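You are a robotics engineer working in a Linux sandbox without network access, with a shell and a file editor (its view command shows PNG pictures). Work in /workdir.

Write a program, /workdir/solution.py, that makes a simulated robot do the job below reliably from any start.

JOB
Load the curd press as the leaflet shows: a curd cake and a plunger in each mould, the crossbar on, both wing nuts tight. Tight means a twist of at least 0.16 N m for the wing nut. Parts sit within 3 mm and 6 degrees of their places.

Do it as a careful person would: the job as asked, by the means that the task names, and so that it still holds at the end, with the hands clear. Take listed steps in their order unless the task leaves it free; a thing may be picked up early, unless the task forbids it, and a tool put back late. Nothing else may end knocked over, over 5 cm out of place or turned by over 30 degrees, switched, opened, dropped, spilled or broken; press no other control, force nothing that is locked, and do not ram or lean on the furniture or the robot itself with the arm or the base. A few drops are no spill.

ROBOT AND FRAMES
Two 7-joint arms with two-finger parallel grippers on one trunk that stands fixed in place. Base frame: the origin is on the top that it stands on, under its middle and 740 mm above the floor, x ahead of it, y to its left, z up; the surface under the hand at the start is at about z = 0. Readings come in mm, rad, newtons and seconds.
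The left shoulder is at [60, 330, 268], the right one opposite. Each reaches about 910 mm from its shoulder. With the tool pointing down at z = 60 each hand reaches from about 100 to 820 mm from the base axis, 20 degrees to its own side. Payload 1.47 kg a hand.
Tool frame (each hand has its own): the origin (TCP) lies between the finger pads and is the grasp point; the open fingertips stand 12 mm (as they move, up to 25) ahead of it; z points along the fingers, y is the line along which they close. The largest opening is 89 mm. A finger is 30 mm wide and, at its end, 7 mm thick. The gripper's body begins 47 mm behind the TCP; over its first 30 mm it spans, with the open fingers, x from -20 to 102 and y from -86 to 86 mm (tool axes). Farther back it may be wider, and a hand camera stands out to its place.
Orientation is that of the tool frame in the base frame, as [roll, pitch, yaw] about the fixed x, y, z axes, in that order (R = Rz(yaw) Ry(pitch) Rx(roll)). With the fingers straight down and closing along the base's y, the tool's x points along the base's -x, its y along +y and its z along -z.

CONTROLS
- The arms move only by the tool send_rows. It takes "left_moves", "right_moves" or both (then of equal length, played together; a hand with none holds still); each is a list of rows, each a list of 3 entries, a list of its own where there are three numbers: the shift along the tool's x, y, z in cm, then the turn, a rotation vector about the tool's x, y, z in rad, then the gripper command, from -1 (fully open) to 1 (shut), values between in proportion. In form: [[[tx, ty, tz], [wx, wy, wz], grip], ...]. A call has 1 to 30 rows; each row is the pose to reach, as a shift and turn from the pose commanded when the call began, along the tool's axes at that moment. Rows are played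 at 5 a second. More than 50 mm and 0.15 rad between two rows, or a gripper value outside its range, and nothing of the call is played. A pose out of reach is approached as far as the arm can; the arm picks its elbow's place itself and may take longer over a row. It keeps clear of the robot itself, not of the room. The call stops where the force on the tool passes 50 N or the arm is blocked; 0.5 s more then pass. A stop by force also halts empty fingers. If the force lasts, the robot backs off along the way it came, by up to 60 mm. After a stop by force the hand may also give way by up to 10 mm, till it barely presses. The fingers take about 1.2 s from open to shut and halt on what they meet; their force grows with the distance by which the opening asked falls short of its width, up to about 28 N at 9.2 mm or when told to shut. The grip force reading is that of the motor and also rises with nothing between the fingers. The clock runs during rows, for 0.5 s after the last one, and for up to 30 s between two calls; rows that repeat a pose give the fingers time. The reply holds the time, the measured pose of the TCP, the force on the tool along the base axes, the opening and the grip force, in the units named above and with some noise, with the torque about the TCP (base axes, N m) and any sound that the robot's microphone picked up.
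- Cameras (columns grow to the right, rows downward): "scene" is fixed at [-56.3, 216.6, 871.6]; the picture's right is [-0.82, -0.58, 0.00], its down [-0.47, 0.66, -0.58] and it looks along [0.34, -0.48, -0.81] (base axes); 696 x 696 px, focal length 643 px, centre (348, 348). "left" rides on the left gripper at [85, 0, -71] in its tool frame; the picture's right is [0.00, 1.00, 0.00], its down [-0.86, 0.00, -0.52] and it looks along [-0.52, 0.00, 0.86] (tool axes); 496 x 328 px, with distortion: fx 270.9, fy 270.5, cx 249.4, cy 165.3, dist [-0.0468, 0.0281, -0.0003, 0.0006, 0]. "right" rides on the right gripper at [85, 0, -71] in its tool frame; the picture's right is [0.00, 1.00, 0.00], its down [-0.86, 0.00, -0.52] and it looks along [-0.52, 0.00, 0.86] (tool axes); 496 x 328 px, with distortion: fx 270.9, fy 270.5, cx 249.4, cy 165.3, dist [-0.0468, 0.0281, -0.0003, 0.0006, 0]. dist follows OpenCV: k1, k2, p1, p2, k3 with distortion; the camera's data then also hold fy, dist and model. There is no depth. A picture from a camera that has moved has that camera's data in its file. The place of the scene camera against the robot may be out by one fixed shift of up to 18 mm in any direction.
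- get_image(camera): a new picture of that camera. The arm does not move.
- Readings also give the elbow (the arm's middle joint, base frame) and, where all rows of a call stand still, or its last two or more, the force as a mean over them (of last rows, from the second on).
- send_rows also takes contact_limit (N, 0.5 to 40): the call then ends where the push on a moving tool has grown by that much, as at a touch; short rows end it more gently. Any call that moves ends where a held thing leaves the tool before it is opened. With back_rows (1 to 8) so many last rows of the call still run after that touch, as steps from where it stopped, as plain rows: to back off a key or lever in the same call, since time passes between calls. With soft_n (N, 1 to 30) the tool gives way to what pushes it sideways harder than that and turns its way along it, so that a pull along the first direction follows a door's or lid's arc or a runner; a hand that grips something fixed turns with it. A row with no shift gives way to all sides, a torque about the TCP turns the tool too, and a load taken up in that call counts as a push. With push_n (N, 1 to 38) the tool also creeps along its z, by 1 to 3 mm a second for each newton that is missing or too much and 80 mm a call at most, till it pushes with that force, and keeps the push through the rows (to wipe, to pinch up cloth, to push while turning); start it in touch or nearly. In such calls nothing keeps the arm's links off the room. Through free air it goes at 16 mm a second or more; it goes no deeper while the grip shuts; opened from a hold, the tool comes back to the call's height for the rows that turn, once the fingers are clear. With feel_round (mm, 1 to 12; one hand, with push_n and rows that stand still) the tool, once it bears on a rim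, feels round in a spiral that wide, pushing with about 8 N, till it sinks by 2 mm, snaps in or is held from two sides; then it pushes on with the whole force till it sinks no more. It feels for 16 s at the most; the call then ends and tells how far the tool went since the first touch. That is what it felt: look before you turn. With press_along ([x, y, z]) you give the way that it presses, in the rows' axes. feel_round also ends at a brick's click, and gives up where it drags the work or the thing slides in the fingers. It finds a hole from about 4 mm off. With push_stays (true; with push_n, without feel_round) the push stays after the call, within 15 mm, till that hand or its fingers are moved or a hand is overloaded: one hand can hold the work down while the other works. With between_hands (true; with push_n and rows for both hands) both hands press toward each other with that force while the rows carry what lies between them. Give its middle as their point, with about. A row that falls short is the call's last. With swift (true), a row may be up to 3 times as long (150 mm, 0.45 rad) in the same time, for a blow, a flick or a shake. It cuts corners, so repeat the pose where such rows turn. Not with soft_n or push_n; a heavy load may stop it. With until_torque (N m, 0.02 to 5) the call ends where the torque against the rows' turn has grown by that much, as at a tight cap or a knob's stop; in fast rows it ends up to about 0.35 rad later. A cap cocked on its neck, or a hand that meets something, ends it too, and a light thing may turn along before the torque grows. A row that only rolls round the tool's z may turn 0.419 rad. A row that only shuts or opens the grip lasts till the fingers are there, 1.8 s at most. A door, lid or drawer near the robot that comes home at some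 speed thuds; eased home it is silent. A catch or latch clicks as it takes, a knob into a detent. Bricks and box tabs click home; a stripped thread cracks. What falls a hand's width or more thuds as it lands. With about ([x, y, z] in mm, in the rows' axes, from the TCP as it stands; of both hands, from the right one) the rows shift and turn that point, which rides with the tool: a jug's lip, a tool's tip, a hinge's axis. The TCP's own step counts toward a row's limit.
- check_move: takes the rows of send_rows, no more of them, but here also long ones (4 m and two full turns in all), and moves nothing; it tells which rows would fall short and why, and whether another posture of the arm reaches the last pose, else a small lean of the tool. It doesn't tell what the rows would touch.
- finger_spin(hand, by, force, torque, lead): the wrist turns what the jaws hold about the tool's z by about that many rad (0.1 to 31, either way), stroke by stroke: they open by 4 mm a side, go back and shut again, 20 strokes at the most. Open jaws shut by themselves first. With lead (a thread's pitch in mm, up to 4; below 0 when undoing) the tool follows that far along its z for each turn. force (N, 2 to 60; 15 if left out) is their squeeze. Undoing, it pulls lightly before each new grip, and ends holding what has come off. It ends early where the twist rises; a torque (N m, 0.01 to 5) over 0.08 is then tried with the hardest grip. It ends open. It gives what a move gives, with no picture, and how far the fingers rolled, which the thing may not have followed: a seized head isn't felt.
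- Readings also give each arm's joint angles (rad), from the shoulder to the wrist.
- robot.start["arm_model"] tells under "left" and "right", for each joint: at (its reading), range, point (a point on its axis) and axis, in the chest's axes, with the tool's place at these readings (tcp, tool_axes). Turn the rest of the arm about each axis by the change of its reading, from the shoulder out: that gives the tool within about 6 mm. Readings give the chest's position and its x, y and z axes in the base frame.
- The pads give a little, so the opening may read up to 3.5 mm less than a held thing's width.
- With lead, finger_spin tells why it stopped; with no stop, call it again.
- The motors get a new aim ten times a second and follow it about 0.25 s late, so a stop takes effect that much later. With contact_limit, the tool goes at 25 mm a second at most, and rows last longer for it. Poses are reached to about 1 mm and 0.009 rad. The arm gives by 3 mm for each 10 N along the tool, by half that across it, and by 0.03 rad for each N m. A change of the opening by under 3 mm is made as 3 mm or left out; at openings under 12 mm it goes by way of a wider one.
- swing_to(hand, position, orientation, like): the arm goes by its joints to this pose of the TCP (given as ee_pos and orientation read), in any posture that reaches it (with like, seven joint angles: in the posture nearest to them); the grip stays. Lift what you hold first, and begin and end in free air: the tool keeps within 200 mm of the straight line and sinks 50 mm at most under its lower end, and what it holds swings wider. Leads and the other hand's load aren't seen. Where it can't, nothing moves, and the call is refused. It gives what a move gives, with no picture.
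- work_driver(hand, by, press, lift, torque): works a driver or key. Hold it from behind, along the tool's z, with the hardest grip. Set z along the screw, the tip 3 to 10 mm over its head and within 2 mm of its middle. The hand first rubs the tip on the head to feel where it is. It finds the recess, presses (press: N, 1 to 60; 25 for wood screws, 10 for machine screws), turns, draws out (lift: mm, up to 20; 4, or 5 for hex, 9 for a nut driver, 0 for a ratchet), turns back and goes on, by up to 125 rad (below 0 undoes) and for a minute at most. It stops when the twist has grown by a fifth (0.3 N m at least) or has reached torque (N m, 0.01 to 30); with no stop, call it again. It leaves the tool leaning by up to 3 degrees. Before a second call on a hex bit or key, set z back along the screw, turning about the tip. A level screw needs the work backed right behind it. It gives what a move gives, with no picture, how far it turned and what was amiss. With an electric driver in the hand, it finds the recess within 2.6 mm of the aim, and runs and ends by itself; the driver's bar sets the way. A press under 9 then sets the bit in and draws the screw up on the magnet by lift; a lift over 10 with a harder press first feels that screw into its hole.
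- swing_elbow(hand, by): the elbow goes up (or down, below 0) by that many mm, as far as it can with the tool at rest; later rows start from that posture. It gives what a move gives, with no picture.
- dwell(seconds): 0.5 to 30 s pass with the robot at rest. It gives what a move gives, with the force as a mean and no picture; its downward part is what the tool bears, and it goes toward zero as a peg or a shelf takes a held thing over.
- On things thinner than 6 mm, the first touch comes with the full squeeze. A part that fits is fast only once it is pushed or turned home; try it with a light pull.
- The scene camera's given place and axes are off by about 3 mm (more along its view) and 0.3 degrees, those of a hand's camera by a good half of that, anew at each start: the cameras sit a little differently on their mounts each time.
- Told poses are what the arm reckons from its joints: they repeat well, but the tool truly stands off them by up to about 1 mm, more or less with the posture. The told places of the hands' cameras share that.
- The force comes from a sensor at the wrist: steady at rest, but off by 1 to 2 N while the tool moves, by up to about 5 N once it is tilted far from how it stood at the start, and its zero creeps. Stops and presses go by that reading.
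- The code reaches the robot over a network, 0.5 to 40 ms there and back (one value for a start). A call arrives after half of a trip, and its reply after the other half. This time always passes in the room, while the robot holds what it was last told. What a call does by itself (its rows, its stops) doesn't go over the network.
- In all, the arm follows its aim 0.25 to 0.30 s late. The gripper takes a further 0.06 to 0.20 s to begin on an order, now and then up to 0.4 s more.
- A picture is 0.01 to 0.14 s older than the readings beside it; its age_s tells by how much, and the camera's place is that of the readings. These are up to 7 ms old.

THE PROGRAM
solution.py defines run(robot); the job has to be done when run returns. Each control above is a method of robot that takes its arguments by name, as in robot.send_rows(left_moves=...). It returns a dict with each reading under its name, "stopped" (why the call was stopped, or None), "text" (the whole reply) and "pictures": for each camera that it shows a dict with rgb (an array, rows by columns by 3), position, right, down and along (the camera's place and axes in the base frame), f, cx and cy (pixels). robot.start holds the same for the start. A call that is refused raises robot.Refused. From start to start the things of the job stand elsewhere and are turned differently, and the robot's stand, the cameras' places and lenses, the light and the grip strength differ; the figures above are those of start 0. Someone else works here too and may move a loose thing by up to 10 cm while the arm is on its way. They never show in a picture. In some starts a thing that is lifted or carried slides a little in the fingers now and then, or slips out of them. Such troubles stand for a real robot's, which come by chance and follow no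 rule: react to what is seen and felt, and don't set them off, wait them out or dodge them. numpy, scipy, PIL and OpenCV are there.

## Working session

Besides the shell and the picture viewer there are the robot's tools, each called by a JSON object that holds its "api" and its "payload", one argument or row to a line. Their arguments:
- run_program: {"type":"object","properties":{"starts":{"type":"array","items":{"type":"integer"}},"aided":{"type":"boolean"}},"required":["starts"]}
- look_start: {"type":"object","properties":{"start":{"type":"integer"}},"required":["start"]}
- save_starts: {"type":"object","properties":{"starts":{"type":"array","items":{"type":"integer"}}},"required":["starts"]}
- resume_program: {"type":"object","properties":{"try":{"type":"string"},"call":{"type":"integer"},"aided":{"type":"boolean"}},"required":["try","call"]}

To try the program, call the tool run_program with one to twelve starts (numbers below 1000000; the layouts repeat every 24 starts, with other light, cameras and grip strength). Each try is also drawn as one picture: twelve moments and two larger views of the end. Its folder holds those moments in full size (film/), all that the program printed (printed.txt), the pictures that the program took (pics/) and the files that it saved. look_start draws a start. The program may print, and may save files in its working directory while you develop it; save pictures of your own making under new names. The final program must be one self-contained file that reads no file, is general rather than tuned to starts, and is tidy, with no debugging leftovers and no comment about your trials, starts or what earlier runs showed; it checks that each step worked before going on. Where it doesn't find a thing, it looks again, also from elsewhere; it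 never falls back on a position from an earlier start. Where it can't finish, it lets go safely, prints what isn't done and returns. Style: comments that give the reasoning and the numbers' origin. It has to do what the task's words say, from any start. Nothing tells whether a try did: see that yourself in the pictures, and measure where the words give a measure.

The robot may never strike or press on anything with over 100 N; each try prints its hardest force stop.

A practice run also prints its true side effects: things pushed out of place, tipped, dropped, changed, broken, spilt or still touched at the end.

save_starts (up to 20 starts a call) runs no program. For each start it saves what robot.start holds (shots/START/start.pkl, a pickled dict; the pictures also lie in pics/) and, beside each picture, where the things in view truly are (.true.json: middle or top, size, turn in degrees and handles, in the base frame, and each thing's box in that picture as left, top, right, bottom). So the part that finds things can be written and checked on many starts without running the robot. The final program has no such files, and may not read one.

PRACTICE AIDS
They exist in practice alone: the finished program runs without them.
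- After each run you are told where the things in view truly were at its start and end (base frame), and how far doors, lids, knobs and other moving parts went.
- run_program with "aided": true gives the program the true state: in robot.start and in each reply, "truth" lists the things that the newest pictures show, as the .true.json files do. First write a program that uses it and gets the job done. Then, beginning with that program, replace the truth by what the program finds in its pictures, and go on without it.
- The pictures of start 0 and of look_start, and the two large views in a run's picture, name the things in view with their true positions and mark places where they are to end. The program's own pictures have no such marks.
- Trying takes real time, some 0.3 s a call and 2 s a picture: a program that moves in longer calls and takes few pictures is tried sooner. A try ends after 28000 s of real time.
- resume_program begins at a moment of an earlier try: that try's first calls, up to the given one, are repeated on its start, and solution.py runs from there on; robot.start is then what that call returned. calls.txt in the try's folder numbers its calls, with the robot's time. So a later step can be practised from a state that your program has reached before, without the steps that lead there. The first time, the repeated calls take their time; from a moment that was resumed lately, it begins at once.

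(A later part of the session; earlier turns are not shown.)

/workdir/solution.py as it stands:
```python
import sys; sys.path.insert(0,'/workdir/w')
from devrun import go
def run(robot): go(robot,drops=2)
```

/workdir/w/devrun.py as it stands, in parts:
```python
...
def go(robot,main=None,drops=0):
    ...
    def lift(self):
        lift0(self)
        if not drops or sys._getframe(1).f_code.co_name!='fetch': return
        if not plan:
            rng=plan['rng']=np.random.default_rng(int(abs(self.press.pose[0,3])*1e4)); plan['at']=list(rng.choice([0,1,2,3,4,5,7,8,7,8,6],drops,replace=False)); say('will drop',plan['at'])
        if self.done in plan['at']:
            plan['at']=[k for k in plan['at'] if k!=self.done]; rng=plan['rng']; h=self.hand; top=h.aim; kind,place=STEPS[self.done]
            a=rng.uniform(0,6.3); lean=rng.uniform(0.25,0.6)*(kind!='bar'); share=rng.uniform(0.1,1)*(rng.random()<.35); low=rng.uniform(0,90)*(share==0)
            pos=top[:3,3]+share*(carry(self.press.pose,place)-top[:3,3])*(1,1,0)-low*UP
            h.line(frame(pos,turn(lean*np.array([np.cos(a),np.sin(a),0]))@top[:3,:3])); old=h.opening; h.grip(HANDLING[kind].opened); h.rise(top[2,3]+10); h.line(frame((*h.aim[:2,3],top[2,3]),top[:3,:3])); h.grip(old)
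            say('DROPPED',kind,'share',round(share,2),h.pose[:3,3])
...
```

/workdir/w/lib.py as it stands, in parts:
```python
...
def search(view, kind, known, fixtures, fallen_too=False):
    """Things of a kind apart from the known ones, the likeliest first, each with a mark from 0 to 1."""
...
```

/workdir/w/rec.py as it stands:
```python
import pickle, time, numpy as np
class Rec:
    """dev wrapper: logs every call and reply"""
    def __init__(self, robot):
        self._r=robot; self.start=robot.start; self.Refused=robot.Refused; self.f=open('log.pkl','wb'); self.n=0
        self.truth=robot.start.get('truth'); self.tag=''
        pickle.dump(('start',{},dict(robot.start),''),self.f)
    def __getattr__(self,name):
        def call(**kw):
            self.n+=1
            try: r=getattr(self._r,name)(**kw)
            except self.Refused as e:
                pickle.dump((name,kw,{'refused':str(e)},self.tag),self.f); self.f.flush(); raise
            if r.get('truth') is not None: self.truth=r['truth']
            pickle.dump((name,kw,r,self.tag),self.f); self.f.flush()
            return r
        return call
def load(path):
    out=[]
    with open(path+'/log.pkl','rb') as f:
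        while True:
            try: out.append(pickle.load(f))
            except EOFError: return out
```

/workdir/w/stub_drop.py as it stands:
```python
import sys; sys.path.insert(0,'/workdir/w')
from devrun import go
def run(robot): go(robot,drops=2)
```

View /workdir/runs/043_start13/film.png

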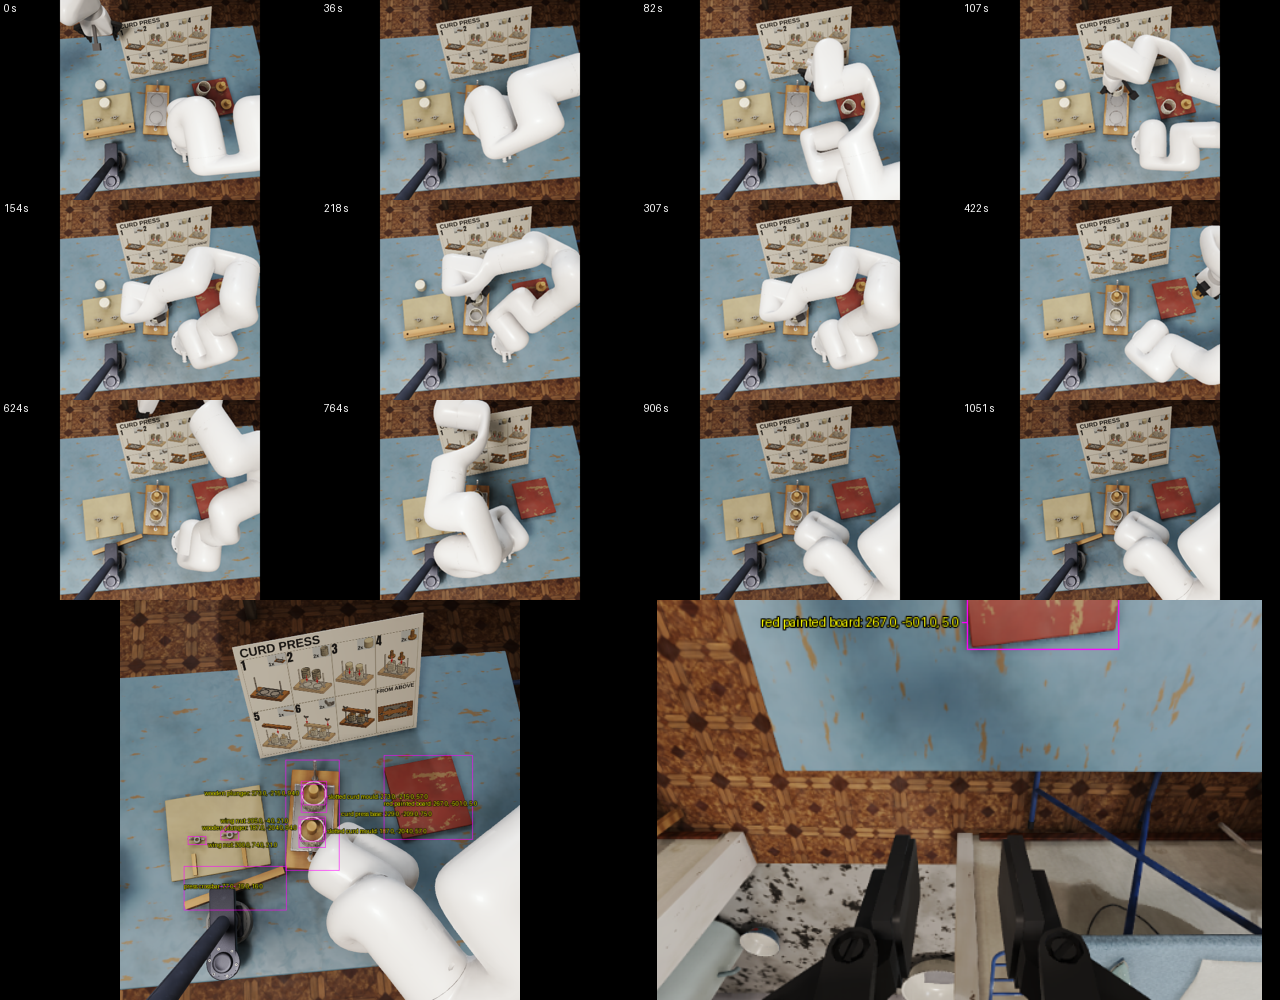

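```bash
cd /workdir && cat w/slips.py | head -30; for r in 033 036 042; do python3 w/slips.py $r 2>&1 | cut -c1-200 | head -20; done; grep -l "slipped out" runs/0[0-3]*/printed.txt | xargs grep -H "slipped out" | cut -c1-90 | head -30
```

```text
import sys,glob; sys.path.insert(0,'w')
from rec import load
import numpy as np
for d in sorted(glob.glob('runs/'+sys.argv[1]+'_*')):
    L=load(d); last=None
    for i,(n,kw,r,tag) in enumerate(L):
        if 'clock' not in r or n=='start': continue
        s='left' if 'left_moves' in kw or kw.get('hand')=='left' else 'right' if n!='dwell' else s
        heard=[l for l in r['text'].split('\n') if l.startswith('heard')]
        if 'left the' in (r['stopped'] or '') or heard:
            rows=kw.get(s+'_moves')
            if rows and len(rows)==1 and not any(rows[0][0]) and not heard or (rows and len(rows)==1 and np.abs(rows[0][0]).max()<1e-6 and not heard): continue
            print(d[5:],i,tag,n,'from',np.round(last[s+'_ee_pos']).tolist(),last[s+'_gripper_width'],last[s+'_finger_force'],'to',np.round(r[s+'_ee_pos']).tolist(),r[s+'_gripper_width'],r[s+'_finger_force'],f"dt{r['clock']-last['clock']:.1f}",heard,'STOP' if r['stopped'] else '')
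        last=r
033_start0 205 put cake swing_to from [290.0, 24.0, 233.0] 44.9 2.7 to [283.0, -162.0, 233.0] 44.5 2.5 dt3.2 [] STOP
033_start11 123 fetch mould send_rows from [218.0, -448.0, 99.0] 58.5 25.9 to [218.0, -447.0, 176.0] 29.1 1.4 dt1.4 [] STOP
033_start11 524 put plunger swing_to from [221.0, -548.0, 240.0] 22.7 28.1 to [259.0, -400.0, 244.0] 0.0 20.4 dt2.4 ['heard: thud'] STOP
033_start17 226 clear_hand send_rows from [216.0, -197.0, 220.0] 44.4 3.5 to [216.0, -197.0, 220.0] 58.4 0.1 dt1.3 ['heard: thud'] 
033_start2 143 put cake swing_to from [290.0, -6.0, 232.0] 44.0 3.7 to [316.0, -74.0, 233.0] 44.0 2.7 dt2.6 [] STOP
033_start4 208 clear_hand swing_to from [202.0, -224.0, 239.0] 44.5 3.1 to [283.0, -149.0, 247.0] 44.5 2.9 dt2.0 [] STOP
033_start4 209 clear_hand send_rows from [283.0, -149.0, 247.0] 44.5 2.9 to [283.0, -149.0, 248.0] 58.5 0.1 dt1.2 ['heard: thud'] 
033_start6 161 clear_hand send_rows from [191.0, -302.0, 224.0] 44.8 3.4 to [191.0, -302.0, 224.0] 58.4 0.1 dt1.3 ['heard: thud'] 
036_start11 126 fetch cake send_rows from [252.0, 60.0, 88.0] 44.8 3.2 to [252.0, 60.0, 228.0] 43.7 0.0 dt1.9 ['heard: thud'] STOP
036_start5 297 fetch plunger send_rows from [346.0, -555.0, 96.0] 22.8 20.9 to [347.0, -555.0, 168.0] 0.0 16.3 dt1.3 [] STOP
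036_start9 200 put cake send_rows from [198.0, -200.0, 233.0] 44.4 3.5 to [199.0, -200.0, 146.0] 44.4 2.7 dt1.9 [] STOP
036_start9 250 fetch plunger send_rows from [220.0, -548.0, 95.0] 22.8 27.3 to [220.0, -548.0, 190.0] 0.0 18.9 dt1.5 [] STOP
042_start22 119 fetch cake send_rows from [351.0, -325.0, 77.0] 42.8 4.4 to [351.0, -325.0, 160.0] 42.8 3.8 dt1.3 [] STOP
042_start22 265 fetch plunger send_rows from [220.0, -524.0, 95.0] 22.8 27.6 to [220.0, -524.0, 234.0] 0.0 19.8 dt2.0 ['heard: thud'] STOP
042_start7 88 fetch mould send_rows from [312.0, -50.0, 98.0] 59.6 27.4 to [312.0, -50.0, 244.0] 12.5 1.5 dt2.4 ['heard: thud'] STOP
runs/028_start1/printed.txt:cake: the cake slipped out
runs/029_start1/printed.txt:cake: the cake slipped out
runs/033_start11/printed.txt:mould: the mould slipped out
runs/036_start11/printed.txt:cake: the cake slipped out
runs/036_start5/printed.txt:plunger: the plunger slipped out
runs/036_start9/printed.txt:plunger: the plunger slipped out
```

```bash
cd /workdir && sed -i 's/\[0,1,2,3,4,5,7,8,7,8,6\]/[0,1,2,3,4,5,7,8]/' w/devrun.py && sed -i 's/drops=2/drops=3/' w/stub_drop.py && cp w/stub_drop.py solution.py && rm -rf runs/00* runs/01* && (nohup sh -c 'while true; do free -m | sed -n 2p | awk "{print \$3}"; sleep 5; done' > /tmp/mem.log 2>&1 &)
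```

```text
(no output)
```

{"api": "run_program", "payload": {
  "starts": [0,2,3,4,5,7,16,19],
  "aided": true
}}

```text
start 0: the program ran to its end; ended at 1669 s after 1026 calls; force stops 0; side effects: none; picture: runs/044_start0/film.png
truly, at the start (base frame, mm): curd press base middle [243.0, -258.0, 75.0], turned -79.0 degrees; slotted curd mould middle [262.0, -437.0, 41.0], turned -94.0 degrees; curd cake middle [288.0, -60.0, 31.0], turned 180.0 degrees; slotted curd mould middle [398.0, -522.0, 31.0], turned 76.0 degrees; curd cake middle [288.0, 24.0, 31.0], turned 180.0 degrees; wooden plunger middle [291.0, -522.0, 36.0], turned 170.0 degrees; press crossbar middle [154.0, 20.0, 27.0], turned -90.0 degrees; wing nut middle [260.0, 91.0, 21.0], turned 156.0 degrees; wing nut middle [210.0, 9.0, 21.0], turned -160.0 degrees; curd press leaflet middle [510.0, -245.0, 133.0], turned -89.0 degrees; cream dairy board middle [230.0, 20.0, 9.0], turned 180.0 degrees; red painted board middle [265.0, -500.0, 5.0], turned 0.0 degrees
truly, at the end (base frame, mm): curd press base middle [243.0, -258.0, 75.0], turned -79.0 degrees; slotted curd mould middle [235.0, -215.0, 57.0], turned 48.0 degrees; curd cake middle [251.0, -300.0, 47.0], turned 134.0 degrees; wooden plunger middle [252.0, -301.0, 94.0], turned 66.0 degrees; slotted curd mould middle [252.0, -301.0, 57.0], turned 46.0 degrees; curd cake middle [235.0, -217.0, 47.0], turned 156.0 degrees; wooden plunger middle [235.0, -214.0, 94.0], turned -139.0 degrees; press crossbar middle [244.0, -259.0, 129.0], turned -79.0 degrees; wing nut middle [225.0, -160.0, 148.0], turned 109.0 degrees; wing nut middle [262.0, -356.0, 148.0], turned 122.0 degrees; noodle machine crank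 middle [324.0, 544.0, 187.0], turned to 0.0 degrees (shut 0.0, open 360.0); noodle tray middle [310.0, 600.0, 113.0], turned 0.0 degrees; red painted board middle [265.0, -500.0, 5.0], turned 0.0 degrees
truly, parts that move: noodle machine crank turns from 0 (shut) to 360 (open) degrees: 0 at the start, 0 to 0 on the way, 0 at the end
mould: the mould slipped out
mould: no mould is in reach
cake: the cake slipped out
cake: the cake is not where it was
plunger: the plunger slipped out
The press is loaded and both wing nuts are tight.
clock 1668.9 real 2016

start 2: the program ran to its end; ended at 1851 s after 1196 calls; force stops 0; side effects: none; picture: runs/044_start2/film.png
truly, at the start (base frame, mm): curd press base middle [239.0, -255.0, 75.0], turned -77.0 degrees; slotted curd mould middle [218.0, -450.0, 41.0], turned 0.0 degrees; curd cake middle [362.0, 56.0, 21.0], turned -26.0 degrees; wooden plunger middle [218.0, -548.0, 36.0], turned 0.0 degrees; slotted curd mould middle [302.0, -468.0, 41.0], turned 124.0 degrees; curd cake middle [290.0, -7.0, 31.0], turned 94.0 degrees; wooden plunger middle [312.0, -548.0, 36.0], turned 0.0 degrees; press crossbar middle [154.0, 20.0, 27.0], turned -90.0 degrees; wing nut middle [257.0, 67.0, 21.0], turned 114.0 degrees; wing nut middle [224.0, 4.0, 21.0], turned 13.0 degrees; curd press leaflet middle [502.0, -294.0, 133.0], turned -95.0 degrees; cream dairy board middle [230.0, 20.0, 9.0], turned -180.0 degrees
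truly, at the end (base frame, mm): curd press base middle [238.0, -253.0, 75.0], turned -78.0 degrees; slotted curd mould middle [229.0, -211.0, 57.0], turned 27.0 degrees; curd cake middle [229.0, -210.0, 47.0], turned -57.0 degrees; wooden plunger middle [249.0, -295.0, 94.0], turned 42.0 degrees; slotted curd mould middle [248.0, -296.0, 57.0], turned -29.0 degrees; curd cake middle [246.0, -295.0, 47.0], turned 15.0 degrees; wooden plunger middle [229.0, -211.0, 94.0], turned 57.0 degrees; press crossbar middle [239.0, -254.0, 129.0], turned -78.0 degrees; wing nut middle [217.0, -156.0, 148.0], turned 125.0 degrees; wing nut middle [260.0, -351.0, 148.0], turned -44.0 degrees; noodle machine crank middle [324.0, 544.0, 187.0], turned to 0.0 degrees (shut 0.0, open 360.0); noodle tray middle [310.0, 600.0, 113.0], turned 0.0 degrees; red painted board middle [265.0, -500.0, 5.0], turned 0.0 degrees
truly, parts that move: noodle machine crank turns from 0 (shut) to 360 (open) degrees: 0 at the start, 0 to 0 on the way, 0 at the end
mould: the mould is not where it was
mould: the mould slipped out
nut: the nut slipped out
nut: no nut is in reach
nut: the nut slipped out
The press is loaded and both wing nuts are tight.
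clock 1850.8 real 2247

start 3: the program ran to its end; ended at 766 s after 477 calls; force stops 0; side effects: none; picture: runs/044_start3/film.png
truly, at the start (base frame, mm): curd press base middle [204.0, 158.0, 75.0], turned -25.0 degrees; slotted curd mould middle [213.0, -41.0, 41.0], turned -7.0 degrees; curd cake middle [277.0, 314.0, 31.0], turned -97.0 degrees; wooden plunger middle [225.0, -140.0, 36.0], turned -4.0 degrees; slotted curd mould middle [306.0, -51.0, 41.0], turned -7.0 degrees; curd cake middle [278.0, 427.0, 31.0], turned -55.0 degrees; wooden plunger middle [295.0, -149.0, 36.0], turned -7.0 degrees; press crossbar middle [157.0, 411.0, 27.0], turned -87.0 degrees; wing nut middle [213.0, 492.0, 21.0], turned -87.0 degrees; wing nut middle [219.0, 382.0, 21.0], turned -87.0 degrees; noodle machine crank middle [324.0, 944.0, 187.0], turned to 0.0 degrees (shut 0.0, open 360.0); noodle tray middle [310.0, 1000.0, 113.0], turned 0.0 degrees
truly, at the end (base frame, mm): curd press base middle [204.0, 158.0, 75.0], turned -25.0 degrees; slotted curd mould middle [243.0, 140.0, 57.0], turned -1.0 degrees; curd cake middle [277.0, 314.0, 31.0], turned -97.0 degrees; wooden plunger middle [225.0, -140.0, 36.0], turned -4.0 degrees; slotted curd mould middle [335.0, 61.0, 30.0], turned -18.0 degrees; curd cake middle [278.0, 427.0, 31.0], turned -55.0 degrees; wooden plunger middle [295.0, -149.0, 36.0], turned -7.0 degrees; press crossbar middle [157.0, 411.0, 27.0], turned -87.0 degrees; wing nut middle [213.0, 492.0, 21.0], turned -87.0 degrees; wing nut middle [219.0, 382.0, 21.0], turned -87.0 degrees; noodle machine crank middle [324.0, 944.0, 187.0], turned to 0.0 degrees (shut 0.0, open 360.0)
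truly, parts that move: noodle machine crank turns from 0 (shut) to 360 (open) degrees: 0 at the start, 0 to 0 on the way, 0 at the end
mould: the mould slipped out
mould: no mould is in reach
mould: no mould is in reach
mould: no mould is in reach
mould: no mould is in reach
mould: no mould is in reach
mould: no mould is in reach
mould: no mould is in reach
mould: no mould is in reach
mould: no mould is in reach
Not done: mould, cake, cake, plunger, plunger, bar, nut, nut.
clock 765.9 real 900

start 4: the program ran to its end; ended at 1044 s after 704 calls; force stops 0; side effects: none; picture: runs/044_start4/film.png
truly, at the start (base frame, mm): curd press base middle [216.0, -257.0, 75.0], turned -87.0 degrees; slotted curd mould middle [238.0, -436.0, 41.0], turned -103.0 degrees; curd cake middle [213.0, -72.0, 31.0], turned 12.0 degrees; wooden plunger middle [218.0, -548.0, 36.0], turned 0.0 degrees; slotted curd mould middle [331.0, -471.0, 41.0], turned 5.0 degrees; curd cake middle [276.0, 30.0, 31.0], turned 176.0 degrees; wooden plunger middle [312.0, -548.0, 36.0], turned 0.0 degrees; wing nut middle [257.0, 95.0, 21.0], turned -33.0 degrees; curd press leaflet middle [499.0, -256.0, 133.0], turned -83.0 degrees; red painted board middle [265.0, -500.0, 5.0], turned 0.0 degrees; cream dairy board middle [218.0, 30.0, 9.0], turned 176.0 degrees
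truly, at the end (base frame, mm): curd press base middle [216.0, -257.0, 75.0], turned -87.0 degrees; slotted curd mould middle [219.0, -300.0, 57.0], turned -100.0 degrees; curd cake middle [218.0, -300.0, 47.0], turned -31.0 degrees; wooden plunger middle [219.0, -300.0, 94.0], turned -42.0 degrees; slotted curd mould middle [214.0, -214.0, 57.0], turned 65.0 degrees; curd cake middle [215.0, -214.0, 47.0], turned 50.0 degrees; wooden plunger middle [263.0, -549.0, 29.0], turned -126.0 degrees; press crossbar middle [142.0, 35.0, 27.0], turned -94.0 degrees; wing nut middle [257.0, 95.0, 21.0], turned -33.0 degrees; noodle machine crank middle [324.0, 544.0, 187.0], turned to 0.0 degrees (shut 0.0, open 360.0); noodle tray middle [310.0, 600.0, 113.0], turned 0.0 degrees; red painted board middle [265.0, -500.0, 5.0], turned 0.0 degrees
truly, parts that move: noodle machine crank turns from 0 (shut) to 360 (open) degrees: 0 at the start, 0 to 0 on the way, 0 at the end
cake: the cake is not where it was
plunger: the plunger slipped out
plunger: the plunger slipped out
plunger: the fingers met something beside the plunger
plunger: the fingers met something beside the plunger
plunger: the fingers met something beside the plunger
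plunger: the fingers met something beside the plunger
plunger: the fingers met something beside the plunger
plunger: the fingers met something beside the plunger
plunger: the fingers met something beside the plunger
plunger: the fingers met something beside the plunger
plunger: the fingers met something beside the plunger
Not done: plunger, bar, nut, nut.
clock 1043.7 real 1155

start 5: the program ran to its end; ended at 1915 s after 1246 calls; force stops 0; side effects: none; picture: runs/044_start5/film.png
truly, at the start (base frame, mm): curd press base middle [277.0, -268.0, 75.0], turned -89.0 degrees; slotted curd mould middle [253.0, -450.0, 41.0], turned -116.0 degrees; curd cake middle [392.0, -295.0, 21.0], turned -117.0 degrees; wooden plunger middle [268.0, -548.0, 36.0], turned 0.0 degrees; slotted curd mould middle [362.0, -450.0, 41.0], turned 0.0 degrees; curd cake middle [306.0, 66.0, 31.0], turned 7.0 degrees; wooden plunger middle [346.0, -554.0, 36.0], turned 52.0 degrees; press crossbar middle [193.0, 17.0, 27.0], turned -86.0 degrees; wing nut middle [239.0, 76.0, 21.0], turned 123.0 degrees; wing nut middle [330.0, -8.0, 21.0], turned -19.0 degrees; curd press leaflet middle [551.0, -257.0, 133.0], turned -91.0 degrees; cream dairy board middle [269.0, 22.0, 9.0], turned -176.0 degrees
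truly, at the end (base frame, mm): curd press base middle [277.0, -268.0, 75.0], turned -89.0 degrees; slotted curd mould middle [276.0, -225.0, 57.0], turned -162.0 degrees; wooden plunger middle [276.0, -225.0, 94.0], turned 75.0 degrees; slotted curd mould middle [277.0, -311.0, 57.0], turned 17.0 degrees; wooden plunger middle [278.0, -311.0, 94.0], turned 95.0 degrees; press crossbar middle [277.0, -269.0, 129.0], turned 91.0 degrees; wing nut middle [276.0, -168.0, 148.0], turned -130.0 degrees; wing nut middle [278.0, -368.0, 148.0], turned -54.0 degrees; noodle machine crank middle [374.0, 544.0, 187.0], turned to 0.0 degrees (shut 0.0, open 360.0); noodle tray middle [360.0, 600.0, 113.0], turned 0.0 degrees
truly, parts that move: noodle machine crank turns from 0 (shut) to 360 (open) degrees: 0 at the start, 0 to 0 on the way, 0 at the end
mould: the mould slipped out
cake: the cake slipped out
nut: the nut slipped out
nut: the nut will not go on
The press is loaded and both wing nuts are tight.
clock 1914.7 real 2357

start 7: the program crashed; ended at 1522 s after 982 calls; force stops 0; side effects: none; picture: runs/044_start7/film.png
truly, at the start (base frame, mm): curd press base middle [187.0, 164.0, 75.0], turned 23.0 degrees; slotted curd mould middle [218.0, -50.0, 41.0], turned 0.0 degrees; curd cake middle [352.0, 336.0, 27.0], turned 56.0 degrees; wooden plunger middle [213.0, -158.0, 36.0], turned -54.0 degrees; slotted curd mould middle [312.0, -50.0, 41.0], turned 0.0 degrees; curd cake middle [274.0, 464.0, 31.0], turned 155.0 degrees; wooden plunger middle [312.0, -148.0, 36.0], turned 0.0 degrees; press crossbar middle [158.0, 421.0, 27.0], turned -89.0 degrees; wing nut middle [217.0, 500.0, 21.0], turned -89.0 degrees; wing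 nut middle [218.0, 390.0, 21.0], turned -89.0 degrees; noodle machine crank middle [324.0, 944.0, 187.0], turned to 0.0 degrees (shut 0.0, open 360.0); noodle tray middle [310.0, 1000.0, 113.0], turned 0.0 degrees; cream dairy board middle [234.0, 422.0, 9.0], turned -179.0 degrees; red painted board middle [265.0, -100.0, 5.0], turned 0.0 degrees
truly, at the end (base frame, mm): curd press base middle [188.0, 164.0, 75.0], turned 23.0 degrees; slotted curd mould middle [226.0, 181.0, 57.0], turned 7.0 degrees; curd cake middle [228.0, 180.0, 47.0], turned -103.0 degrees; wooden plunger middle [226.0, 181.0, 94.0], turned -25.0 degrees; slotted curd mould middle [148.0, 147.0, 57.0], turned -23.0 degrees; curd cake middle [148.0, 148.0, 47.0], turned -169.0 degrees; wooden plunger middle [149.0, 147.0, 94.0], turned 8.0 degrees; press crossbar middle [189.0, 164.0, 129.0], turned -157.0 degrees; wing nut middle [279.0, 204.0, 148.0], turned -107.0 degrees; noodle machine crank middle [324.0, 944.0, 187.0], turned to 0.0 degrees (shut 0.0, open 360.0)
truly, parts that move: noodle machine crank turns from 0 (shut) to 360 (open) degrees: 0 at the start, 0 to 0 on the way, 0 at the end
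cake: the cake slipped out
cake: the cake slipped out
plunger: the plunger is not where it was
nut: the nut slipped out
nut: no nut is in reach
nut: no nut is in reach
Traceback (most recent call last):
  File "solution.py", line 3, in run
    def run(robot): go(robot,drops=3)
                    ~~^^^^^^^^^^^^^^^
  File "/workdir/w/devrun.py", line 70, in go
    (main or Job.work)(job); say('end'); print('clock',job.hand.readings['clock'],'real',round(time.time()-t0))
    ~~~~~~~~~~~~~~~~~~^^^^^
  File "/workdir/w/lib.py", line 1702, in work
    while self.done < len(STEPS) and self.step(*STEPS[self.done]):
                                     ~~~~~~~~~^^^^^^^^^^^^^^^^^^^
  File "/workdir/w/lib.py", line 1687, in step
    self.fetch(kind, place)
    ~~~~~~~~~~^^^^^^^^^^^^^
  File "/workdir/w/devrun.py", line 37, in g
    try: r=f(self,*a,**k)
           ~^^^^^^^^^^^^^
  File "/workdir/w/lib.py", line 1265, in fetch
    self.stand_up(thing)
    ~~~~~~~~~~~~~^^^^^^^
  File "/workdir/w/devrun.py", line 37, in g
    try: r=f(self,*a,**k)
           ~^^^^^^^^^^^^^
  File "/workdir/w/lib.py", line 1642, in stand_up
    self.calibrate()
    ~~~~~~~~~~~~~~^^
  File "/workdir/w/devrun.py", line 37, in g
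    try: r=f(self,*a,**k)
           ~^^^^^^^^^^^^^
  File "/workdir/w/lib.py", line 1191, in calibrate
    shares = [measure(press, pictures, (3, 3, 0, 0, 0, 0.01), others, None, (2,) * 3 + (0.004,) * 3) for _ in range(2)]
              ~~~~~~~^^^^^^^^^^^^^^^^^^^^^^^^^^^^^^^^^^^^^^^^^^^^^^^^^^^^^^^^^^^^^^^^^^^^^^^^^^^^^^^
  File "/workdir/w/devrun.py", line 24, in measure
    if who not in('search','measure_likeliest','<listcomp>'): report(who,thing,pictures,sh,p0)
                                                              ~~~~~~^^^^^^^^^^^^^^^^^^^^^^^^^^
  File "/workdir/w/devrun.py", line 18, in report
    if who=='calibrate': s+=f" mount {pictures[0].mount*[1,1,1,1e3,1e3,1e3]}"
                                      ~~~~~~~~^^^
IndexError: list index out of range

start 16: the program crashed; ended at 1260 s after 860 calls; force stops 0; side effects: none; picture: runs/044_start16/film.png
truly, at the start (base frame, mm): curd press base middle [161.0, -164.0, 75.0], turned 3.0 degrees; slotted curd mould middle [184.0, -391.0, 41.0], turned -3.0 degrees; curd cake middle [167.0, -55.0, 28.0], turned -80.0 degrees; wooden plunger middle [179.0, -489.0, 36.0], turned -3.0 degrees; slotted curd mould middle [276.0, -371.0, 41.0], turned 56.0 degrees; curd cake middle [207.0, 89.0, 31.0], turned 97.0 degrees; wooden plunger middle [257.0, -477.0, 36.0], turned 177.0 degrees; press crossbar middle [90.0, 77.0, 27.0], turned -90.0 degrees; wing nut middle [146.0, 125.0, 21.0], turned 3.0 degrees; wing nut middle [143.0, 52.0, 21.0], turned -7.0 degrees; curd press leaflet middle [465.0, -223.0, 133.0], turned -94.0 degrees; cream dairy board middle [166.0, 77.0, 9.0], turned 180.0 degrees; red painted board middle [229.0, -444.0, 5.0], turned -3.0 degrees
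truly, at the end (base frame, mm): curd press base middle [161.0, -164.0, 75.0], turned 3.0 degrees; slotted curd mould middle [117.0, -166.0, 57.0], turned 93.0 degrees; wooden plunger middle [118.0, -166.0, 94.0], turned 134.0 degrees; slotted curd mould middle [204.0, -161.0, 57.0], turned 89.0 degrees; wooden plunger middle [204.0, -161.0, 94.0], turned -121.0 degrees; press crossbar middle [90.0, 77.0, 27.0], turned -90.0 degrees; wing nut middle [146.0, 125.0, 21.0], turned 3.0 degrees; wing nut middle [143.0, 52.0, 21.0], turned -7.0 degrees; curd press leaflet middle [465.0, -223.0, 133.0], turned -94.0 degrees; cream dairy board middle [166.0, 77.0, 9.0], turned 180.0 degrees
truly, parts that move: noodle machine crank turns from 0 (shut) to 360 (open) degrees: 0 at the start, 0 to 0 on the way, 0 at the end
mould: the mould slipped out
mould: no mould is in reach
mould: no mould is in reach
cake: the cake slipped out
bar: no bar is in reach
bar: no bar is in reach
bar: no bar is in reach
Traceback (most recent call last):
  File "solution.py", line 3, in run
    def run(robot): go(robot,drops=3)
                    ~~^^^^^^^^^^^^^^^
  File "/workdir/w/devrun.py", line 70, in go
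    (main or Job.work)(job); say('end'); print('clock',job.hand.readings['clock'],'real',round(time.time()-t0))
    ~~~~~~~~~~~~~~~~~~^^^^^
  File "/workdir/w/lib.py", line 1702, in work
    while self.done < len(STEPS) and self.step(*STEPS[self.done]):
                                     ~~~~~~~~~^^^^^^^^^^^^^^^^^^^
  File "/workdir/w/lib.py", line 1687, in step
    self.fetch(kind, place)
    ~~~~~~~~~~^^^^^^^^^^^^^
  File "/workdir/w/devrun.py", line 37, in g
    try: r=f(self,*a,**k)
           ~^^^^^^^^^^^^^
  File "/workdir/w/lib.py", line 1267, in fetch
    self.calibrate()
    ~~~~~~~~~~~~~~^^
  File "/workdir/w/devrun.py", line 37, in g
    try: r=f(self,*a,**k)
           ~^^^^^^^^^^^^^
  File "/workdir/w/lib.py", line 1191, in calibrate
    shares = [measure(press, pictures, (3, 3, 0, 0, 0, 0.01), others, None, (2,) * 3 + (0.004,) * 3) for _ in range(2)]
              ~~~~~~~^^^^^^^^^^^^^^^^^^^^^^^^^^^^^^^^^^^^^^^^^^^^^^^^^^^^^^^^^^^^^^^^^^^^^^^^^^^^^^^
  File "/workdir/w/devrun.py", line 24, in measure
    if who not in('search','measure_likeliest','<listcomp>'): report(who,thing,pictures,sh,p0)
                                                              ~~~~~~^^^^^^^^^^^^^^^^^^^^^^^^^^
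  File "/workdir/w/devrun.py", line 18, in report
    if who=='calibrate': s+=f" mount {pictures[0].mount*[1,1,1,1e3,1e3,1e3]}"
                                      ~~~~~~~~^^^
IndexError: list index out of range

start 19: the program ran to its end; ended at 1936 s after 1257 calls; force stops 0; side effects: none; picture: runs/044_start19/film.png
truly, at the start (base frame, mm): curd press base middle [219.0, -209.0, 75.0], turned 176.0 degrees; slotted curd mould middle [179.0, -451.0, 41.0], turned 128.0 degrees; curd cake middle [321.0, -1.0, 31.0], turned -6.0 degrees; wooden plunger middle [217.0, -553.0, 36.0], turned 2.0 degrees; slotted curd mould middle [295.0, -439.0, 41.0], turned -159.0 degrees; curd cake middle [247.0, 24.0, 31.0], turned 166.0 degrees; wooden plunger middle [311.0, -551.0, 36.0], turned 2.0 degrees; press crossbar middle [146.0, 16.0, 27.0], turned -88.0 degrees; wing nut middle [203.0, 96.0, 21.0], turned -88.0 degrees; wing nut middle [274.0, 98.0, 21.0], turned -9.0 degrees; curd press leaflet middle [514.0, -252.0, 133.0], turned -99.0 degrees; cream dairy board middle [222.0, 19.0, 9.0], turned -178.0 degrees
truly, at the end (base frame, mm): curd press base middle [219.0, -209.0, 75.0], turned 176.0 degrees; slotted curd mould middle [175.0, -207.0, 57.0], turned -161.0 degrees; wooden plunger middle [175.0, -207.0, 94.0], turned 85.0 degrees; slotted curd mould middle [262.0, -213.0, 57.0], turned -104.0 degrees; wooden plunger middle [263.0, -213.0, 94.0], turned -56.0 degrees; press crossbar middle [218.0, -210.0, 129.0], turned -4.0 degrees; wing nut middle [217.0, 82.0, 18.0], turned -145.0 degrees; wing nut middle [319.0, -217.0, 148.0], turned -59.0 degrees; noodle machine crank middle [324.0, 544.0, 187.0], turned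 to 0.0 degrees (shut 0.0, open 360.0); noodle tray middle [310.0, 600.0, 113.0], turned 0.0 degrees; red painted board middle [262.0, -504.0, 5.0], turned 2.0 degrees
truly, parts that move: noodle machine crank turns from 0 (shut) to 360 (open) degrees: 0 at the start, 0 to 0 on the way, 0 at the end
cake: the cake is not where it was
plunger: the plunger slipped out
plunger: the plunger slipped out
nut: the nut slipped out
nut: no nut is in reach
nut: no nut is in reach
nut: no nut is in reach
nut: no nut is in reach
nut: no nut is in reach
nut: no nut is in reach
nut: no nut is in reach
nut: no nut is in reach
nut: no nut is in reach
nut: no nut is in reach
Not done: nut.
clock 1936.3 real 2233
```

```bash
cd /workdir && sort -n /tmp/mem.log | tail -1; pkill -f "free -m"; cat > w/brief.py <<'EOF'
import sys,re
run,a=sys.argv[1],sys.argv[2]; n=int(sys.argv[3]) if len(sys.argv)>3 else 30
L=open(f'/workdir/runs/{run}/dev.txt').read().split('\n')
i=[k for k,l in enumerate(L) if re.search(a,l)][int(sys.argv[4]) if len(sys.argv)>4 else 0]
out=[l for l in L[i:] if not re.search(r'find_press|place press|place mould|clear_hand ok|see_closely ok|fetch TROUBLE|search_lost ok|twist',l)][:n]
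for l in out:
    l=re.sub(r"\('(press|leaflet)'.*?\), ",'',l); l=re.sub(r'\.0\b','',l); l=re.sub(r' \d+s r\d+\]',']',l); l=re.sub(r'stopped in.*','STOP',l).replace("'",'').replace('{contact_limit: ','{')
    print(l[:260])
EOF
python3 w/brief.py 044_start16 "plan TROUBLE no bar" 12; grep -n "plan (" runs/044_start16/dev.txt | cut -c1-150; grep -n "plan (.bar" runs/0[34]*_start16/dev.txt | cut -c1-180
```

```text
2099
[734] plan TROUBLE no bar is in reach
[751] survey [(bar, [89, 76, 19], 1), (nut, [143, 123, 10], 0), (nut, [142, 50, 10], 0), (mould, [205, -161, 26], 0), (mould, [119, -165, 26], 0), (cake, [205, -161, 26], 0), (cake, [119, -165, 26], 0), (plunger, [205, -161, 68], 0), (plunger, [119, -165, 68],
[753] plan TROUBLE no bar is in reach
[762] call TROUBLE swing_to was refused (it found no way there; nothing moved)
[764] call TROUBLE swing_to was refused (it found no way there; nothing moved)
[766] call TROUBLE swing_to was refused (it found no way there; nothing moved)
[768] call TROUBLE swing_to was refused (it found no way there; nothing moved)
[770] call TROUBLE swing_to was refused (it found no way there; nothing moved)
[772] call TROUBLE swing_to was refused (it found no way there; nothing moved)
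[780] line {} short 5.9 [ 269.8 -210.9  379.2] goal [ 270.  -216.8  379.1] F [-0.1 -0.1 -0.1] 
[789] survey [(bar, [89, 76, 19], 1), (nut, [142, 51, 11], 0), (nut, [144, 123, 11], 1), (mould, [205, -161, 26], 0), (mould, [119, -165, 26], 0), (cake, [205, -161, 26], 0), (cake, [119, -165, 26], 0), (plunger, [205, -161, 68], 0), (plunger, [119, -165, 68],
[791] plan TROUBLE no bar is in reach
2:[32 50s r73] plan ('mould', (43, 0, 26)) right [ 277.1 -370.2    9.9] hold [ 0.   0.  58.5] yaw 0 [-1.3 -0.6  0.8  2.4 -2.7 -1.2  2.4]
22:[83 118s r138] plan ('mould', (-43, 0, 26)) right [ 186.  -391.4   10.7] hold [ 0.   0.  58.5] yaw 0 [ 1.8  0.8 -2.7  2.6 -2.8 -1.3  2. ]
79:[370 577s r692] plan ('mould', (-43, 0, 26)) right [ 262.7 -377.5   10.8] hold [ 0.   0.  58.5] yaw 150 [ 1.1 -0.8 -0.8  2.4  2.6 -1.3  1.2]
96:[402 621s r745] plan ('cake', (43, 0, 26)) right [167.6 -46.9   7.2] hold [ 0.   0.  47.7] yaw 79 [ 2.4 -0.9 -0.8  2.5  2.4 -1.1 -2.5]
123:[549 851s r1021] plan ('cake', (43, 0, 26)) right [208.5  90.2   9.8] hold [ 0.   0.  47.7] yaw 60 [ 0.3 -0.1  0.9  2.1  0.1  1.1  0.1]
155:[606 927s r1113] plan ('cake', (-43, 0, 26)) right [ 279.8 -367.9    9.9] hold [ 0.   0.  47.7] yaw -60 [ 1.3 -0.8 -0.9  2.4  2.5 -1.4 -1.3]
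187:[666 1004s r1202] plan ('plunger', (43, 0, 68)) right [ 258.5 -476.8   10.2] hold [ 0.  0. 55.] yaw -90 [ 0.9 -0.8 -1.   2.3  2.5 -1.3 -1.3]
206:[697 1048s r1251] plan ('plunger', (-43, 0, 68)) right [ 180.3 -489.4    9.6] hold [ 0.  0. 55.] yaw -120 [ 0.5 -0.8 -0.8  2.5  2.6 -1.4 -1. ]
255:[845 1247s r1451] plan ('bar', (0, 0, 120)) left [91.5 76.8 17.5] hold [-70.    0.   26.2] yaw -90 [ 2.9  1.1 -2.3  2.6 -2.4 -1.5  1.7]
runs/044_start16/dev.txt:255:[845 1247s r1451] plan ('bar', (0, 0, 120)) left [91.5 76.8 17.5] hold [-70.    0.   26.2] yaw -90 [ 2.9  1.1 -2.3  2.6 -2.4 -1.5  1.7]
```

```bash
cd /workdir && python3 w/brief.py 044_start3 DROPPED 12; echo; python3 w/brief.py 044_start4 DROPPED 14 1
```

```text
[94] DROPPED mould share 0 [305.4 -51.8 243.4]
[94] fetch ok None
[96] put TROUBLE the mould slipped out
[115] search_lost mould n4 sh0.15 [164. 175.9 25.9] d[0. -0.6 -0.1] t4.4 y-24.7 | err[-79.4 38.2 -0.2] t0 y-1
[150] survey [(bar, [156, 411, 17], 2), (mould, [344, 90, 30], 90), (plunger, [294, -149, 10], 1), (plunger, [225, -140, 10], 0), (cake, [276, 314, 9], 1), (cake, [277, 428, 8], 1), (nut, [212, 493, 9], 1), (nut, [218, 382, 9], 1), (mould, [242, 140, 26], 0)]
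[167] closely mould n4 sh0.81 [343.8 89.8 29.7] d[9.5 29.6 31.1] t90.2 y-17.7 | err[-0.6 -0.7 -0.4] t90 y-18
[172] stand_up ok None
[172] plan TROUBLE no mould is in reach
[190] survey [(bar, [155, 411, 18], 5), (mould, [344, 89, 29], 91), (plunger, [225, -140, 9], 0), (plunger, [294, -149, 9], 1), (cake, [277, 314, 4], 2), (cake, [278, 427, 3], 1), (nut, [213, 492, 19], 1), (nut, [218, 382, 5], 0), (mould, [242, 140, 26], 0)]
[208] closely mould n4 sh0.83 [343.1 90.4 29.7] d[8.4 30.5 32.3] t90.3 y-17.5 | err[-1.2 -0.2 -0.4] t90 y-18
[211] stand_up ok None
[211] plan TROUBLE no mould is in reach

[424] DROPPED plunger share 0 [ 312.6 -547.7  238.9]
[424] fetch ok None
[426] put TROUBLE the plunger slipped out
[443] search_lost plunger n4 sh0.21 [219.8 -213.2  67.8] d[5.  0.4 -0.2] t2.9 y-87.3 | err[-0.5 86.8 -0.2] t0 y-42
[476] survey [(bar, [143, 36, 17], 0), (plunger, [283, -539, 38], 109), (nut, [201, -0, 9], 1), (nut, [258, 96, 10], 0), (mould, [219, -300, 26], 0), (mould, [215, -214, 26], 0), (cake, [219, -300, 26], 0), (cake, [215, -214, 26], 0), (plunger, [219, -300, 68]
[494] closely plunger n4 sh0.72 [283.4 -539.2  37.9] d[23.6 6.7 34.5] t109.5 y-76.5 | err[0.8 0.1 0.2] t109 y-129
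[501] line {5} short 17.7 [ 246.5 -549.2   59.1] goal [ 247.4 -549.4   41.4] F [-0.3  0.6 -0.8] STOP
[501] stand_up TROUBLE the fingers met something beside the plunger
[520] closely plunger n4 sh0.72 [283.3 -538.3  37.2] d[23.5 7.6 34. ] t109.2 y-71.7 | err[-0.2 0.6 -0.3] t109 y-135
[526] line {5} short 19.1 [ 247.3 -549.3   60. ] goal [ 247.4 -549.2   41. ] F [-1.   0.4  1.5] STOP
[526] stand_up TROUBLE the fingers met something beside the plunger
[545] closely plunger n4 sh0.72 [283.5 -537.7  37. ] d[23.6 7.7 34.3] t109.1 y-71.2 | err[-0.  0.1 -0.5] t109 y-135
[550] line {5} short 19.1 [ 247.1 -549.1   59.8] goal [ 247.6 -548.6   40.8] F [-0.8 -0.1  2.2] STOP
[550] stand_up TROUBLE the fingers met something beside the plunger
```

```bash
cd /workdir && cat w/res.py; sed -n 1,40p w/fp.py
```

```text
import sys,re; sys.path.insert(0,'/workdir/w')
from lib import *
def restore(job,run,done,side='right'):
    L=[l for l in open(f'/workdir/runs/{run}/dev.txt')]
    l=[l for l in L if 'mount' in l][1]
    if job.hand.side!=side: job.hand=job.hand.other
    job.hand.mount[:]=np.array(l.split('mount')[1].strip(' []\n').split(),float)/[1,1,1,1e3,1e3,1e3]; job.hand.calibrated=True; job.hand.other.parked=True
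    xy=np.array(re.search(r'sh[\d.]+ \[(.*?)\]',l).group(1).split(),float); y=float(re.search(r' y(-?[\d.]+) ',l).group(1))
    job.press=Thing('press',standing(xy,np.radians(y))); job.placed=[job.seated(k,p,yaw_of(job.press.pose)) for k,p in STEPS[:done]]
    job.hand.opening=job.hand.width; job.tall[:]=[]
# offline feasibility of standing up
from fs import *
from nutroom import hands
for s in sys.argv[1:]:
    run='041_start'+s; P,A,T=scene(run); C=[p for p in P.values() if p.tag=='close']; job=hands(run); job.press=Thing('press',press_of(run)); view=Overhead(A)
    job.failures=1
    job.leaflet=job.best(view,'leaflet',1)
    for k,n in (('bar',1),('mould',2),('plunger',2),('cake',2),('nut',2)): job.loose+=job.best(view,k,n)
    job.failures=0
    job.tall[:]=solids_of(job.leaflet); job.use=lambda hand:(setattr(job,'hand',hand),hand)[1]
    spots={}
    for l in open(f'/workdir/runs/{run}/dev.txt'):
        m=re.search(r"plan \('(\w+)'.*?\) (\w+) \[(.*?)\]",l)
        if m: v=np.array(m.group(3).split(),float); spots.setdefault(m.group(1),[]).append(standing((*v[:2],10 if v[2]>5 else 0)))
    order=['mould','cake','plunger','bar','nut']; allthings=job.loose
    for th in [t for t in allthings if t.fallen]:
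        k=th.kind; t0=time.time()
        job.loose=[t for t in allthings if t is th or not t.fallen and order.index(t.kind)>=order.index(k)]
        job.free_spots=[sp for kk,v in spots.items() if order.index(kk)<=order.index(k) for sp in v]
        cols=job.fallen_columns(th); out=f"{s} {k} t{np.degrees(th.tilt):.0f} {th.point(.5).round()} cols{len(cols)}"
        for h in (job.hand,job.hand.other):
            q,c,n=h.choices(cols)
            if len(q):
                i=c.argmin(); g=cols[n[i]][0][-1]; out+=f" {h.side} lean{tilt_of(g):.2f} cam{np.sign(g[2,0].round(2))} c{c[i]:.1f}"
                job.hand=h; job.readings=h.readings; h.readings[h.side+'_joint angles']=q[i]; h.readings[h.side+'_gripper_width']=HANDLING[k].width
                pose=th.pose
                if k!='nut' and carry(inverse(pose),g[:3,3])[2]<HEIGHT[k]/2: pose=other_end_up(k,pose)
                job.held,job.in_hand=th,inverse(g)@pose; job.loose.remove(th); h.load=load_spheres(k,job.in_hand); got=[]
                def reach(columns):
                    q,cost,number=h.choices(columns); cost=cost+effort(q,h.joints,True)
                    if not np.isfinite(cost).any(): got.append(f'NONE of {len(columns)}'); raise KeyError
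                    t=columns[number[cost.argmin()]][0][-1]; got.append(f"put lean{tilt_of(t):.2f} left{np.degrees(Thing(k,t@job.in_hand).tilt):.0f} c{cost.min():.1f} of {len(columns)}"); raise KeyError
                h.reach=reach; h.rise=lambda z:None
                try: job.put_back()
                except KeyError: pass
                out+=' '+got[0]; h.load=h.load[:0]; break
        print(out,round(time.time()-t0),'s',flush=True)
```

```bash
cd /workdir && ls runs/044_start16/film | head -20; python3 -c "
from PIL import Image
im=Image.open('runs/044_start16/film.png'); im.crop((0,600,1280,1000)).save('w/a.png')"
```

```text
00_0s.png
01_37s.png
02_78s.png
03_132s.png
04_184s.png
05_287s.png
06_402s.png
07_562s.png
08_748s.png
09_926s.png
10_1083s.png
11_1260s.png
```

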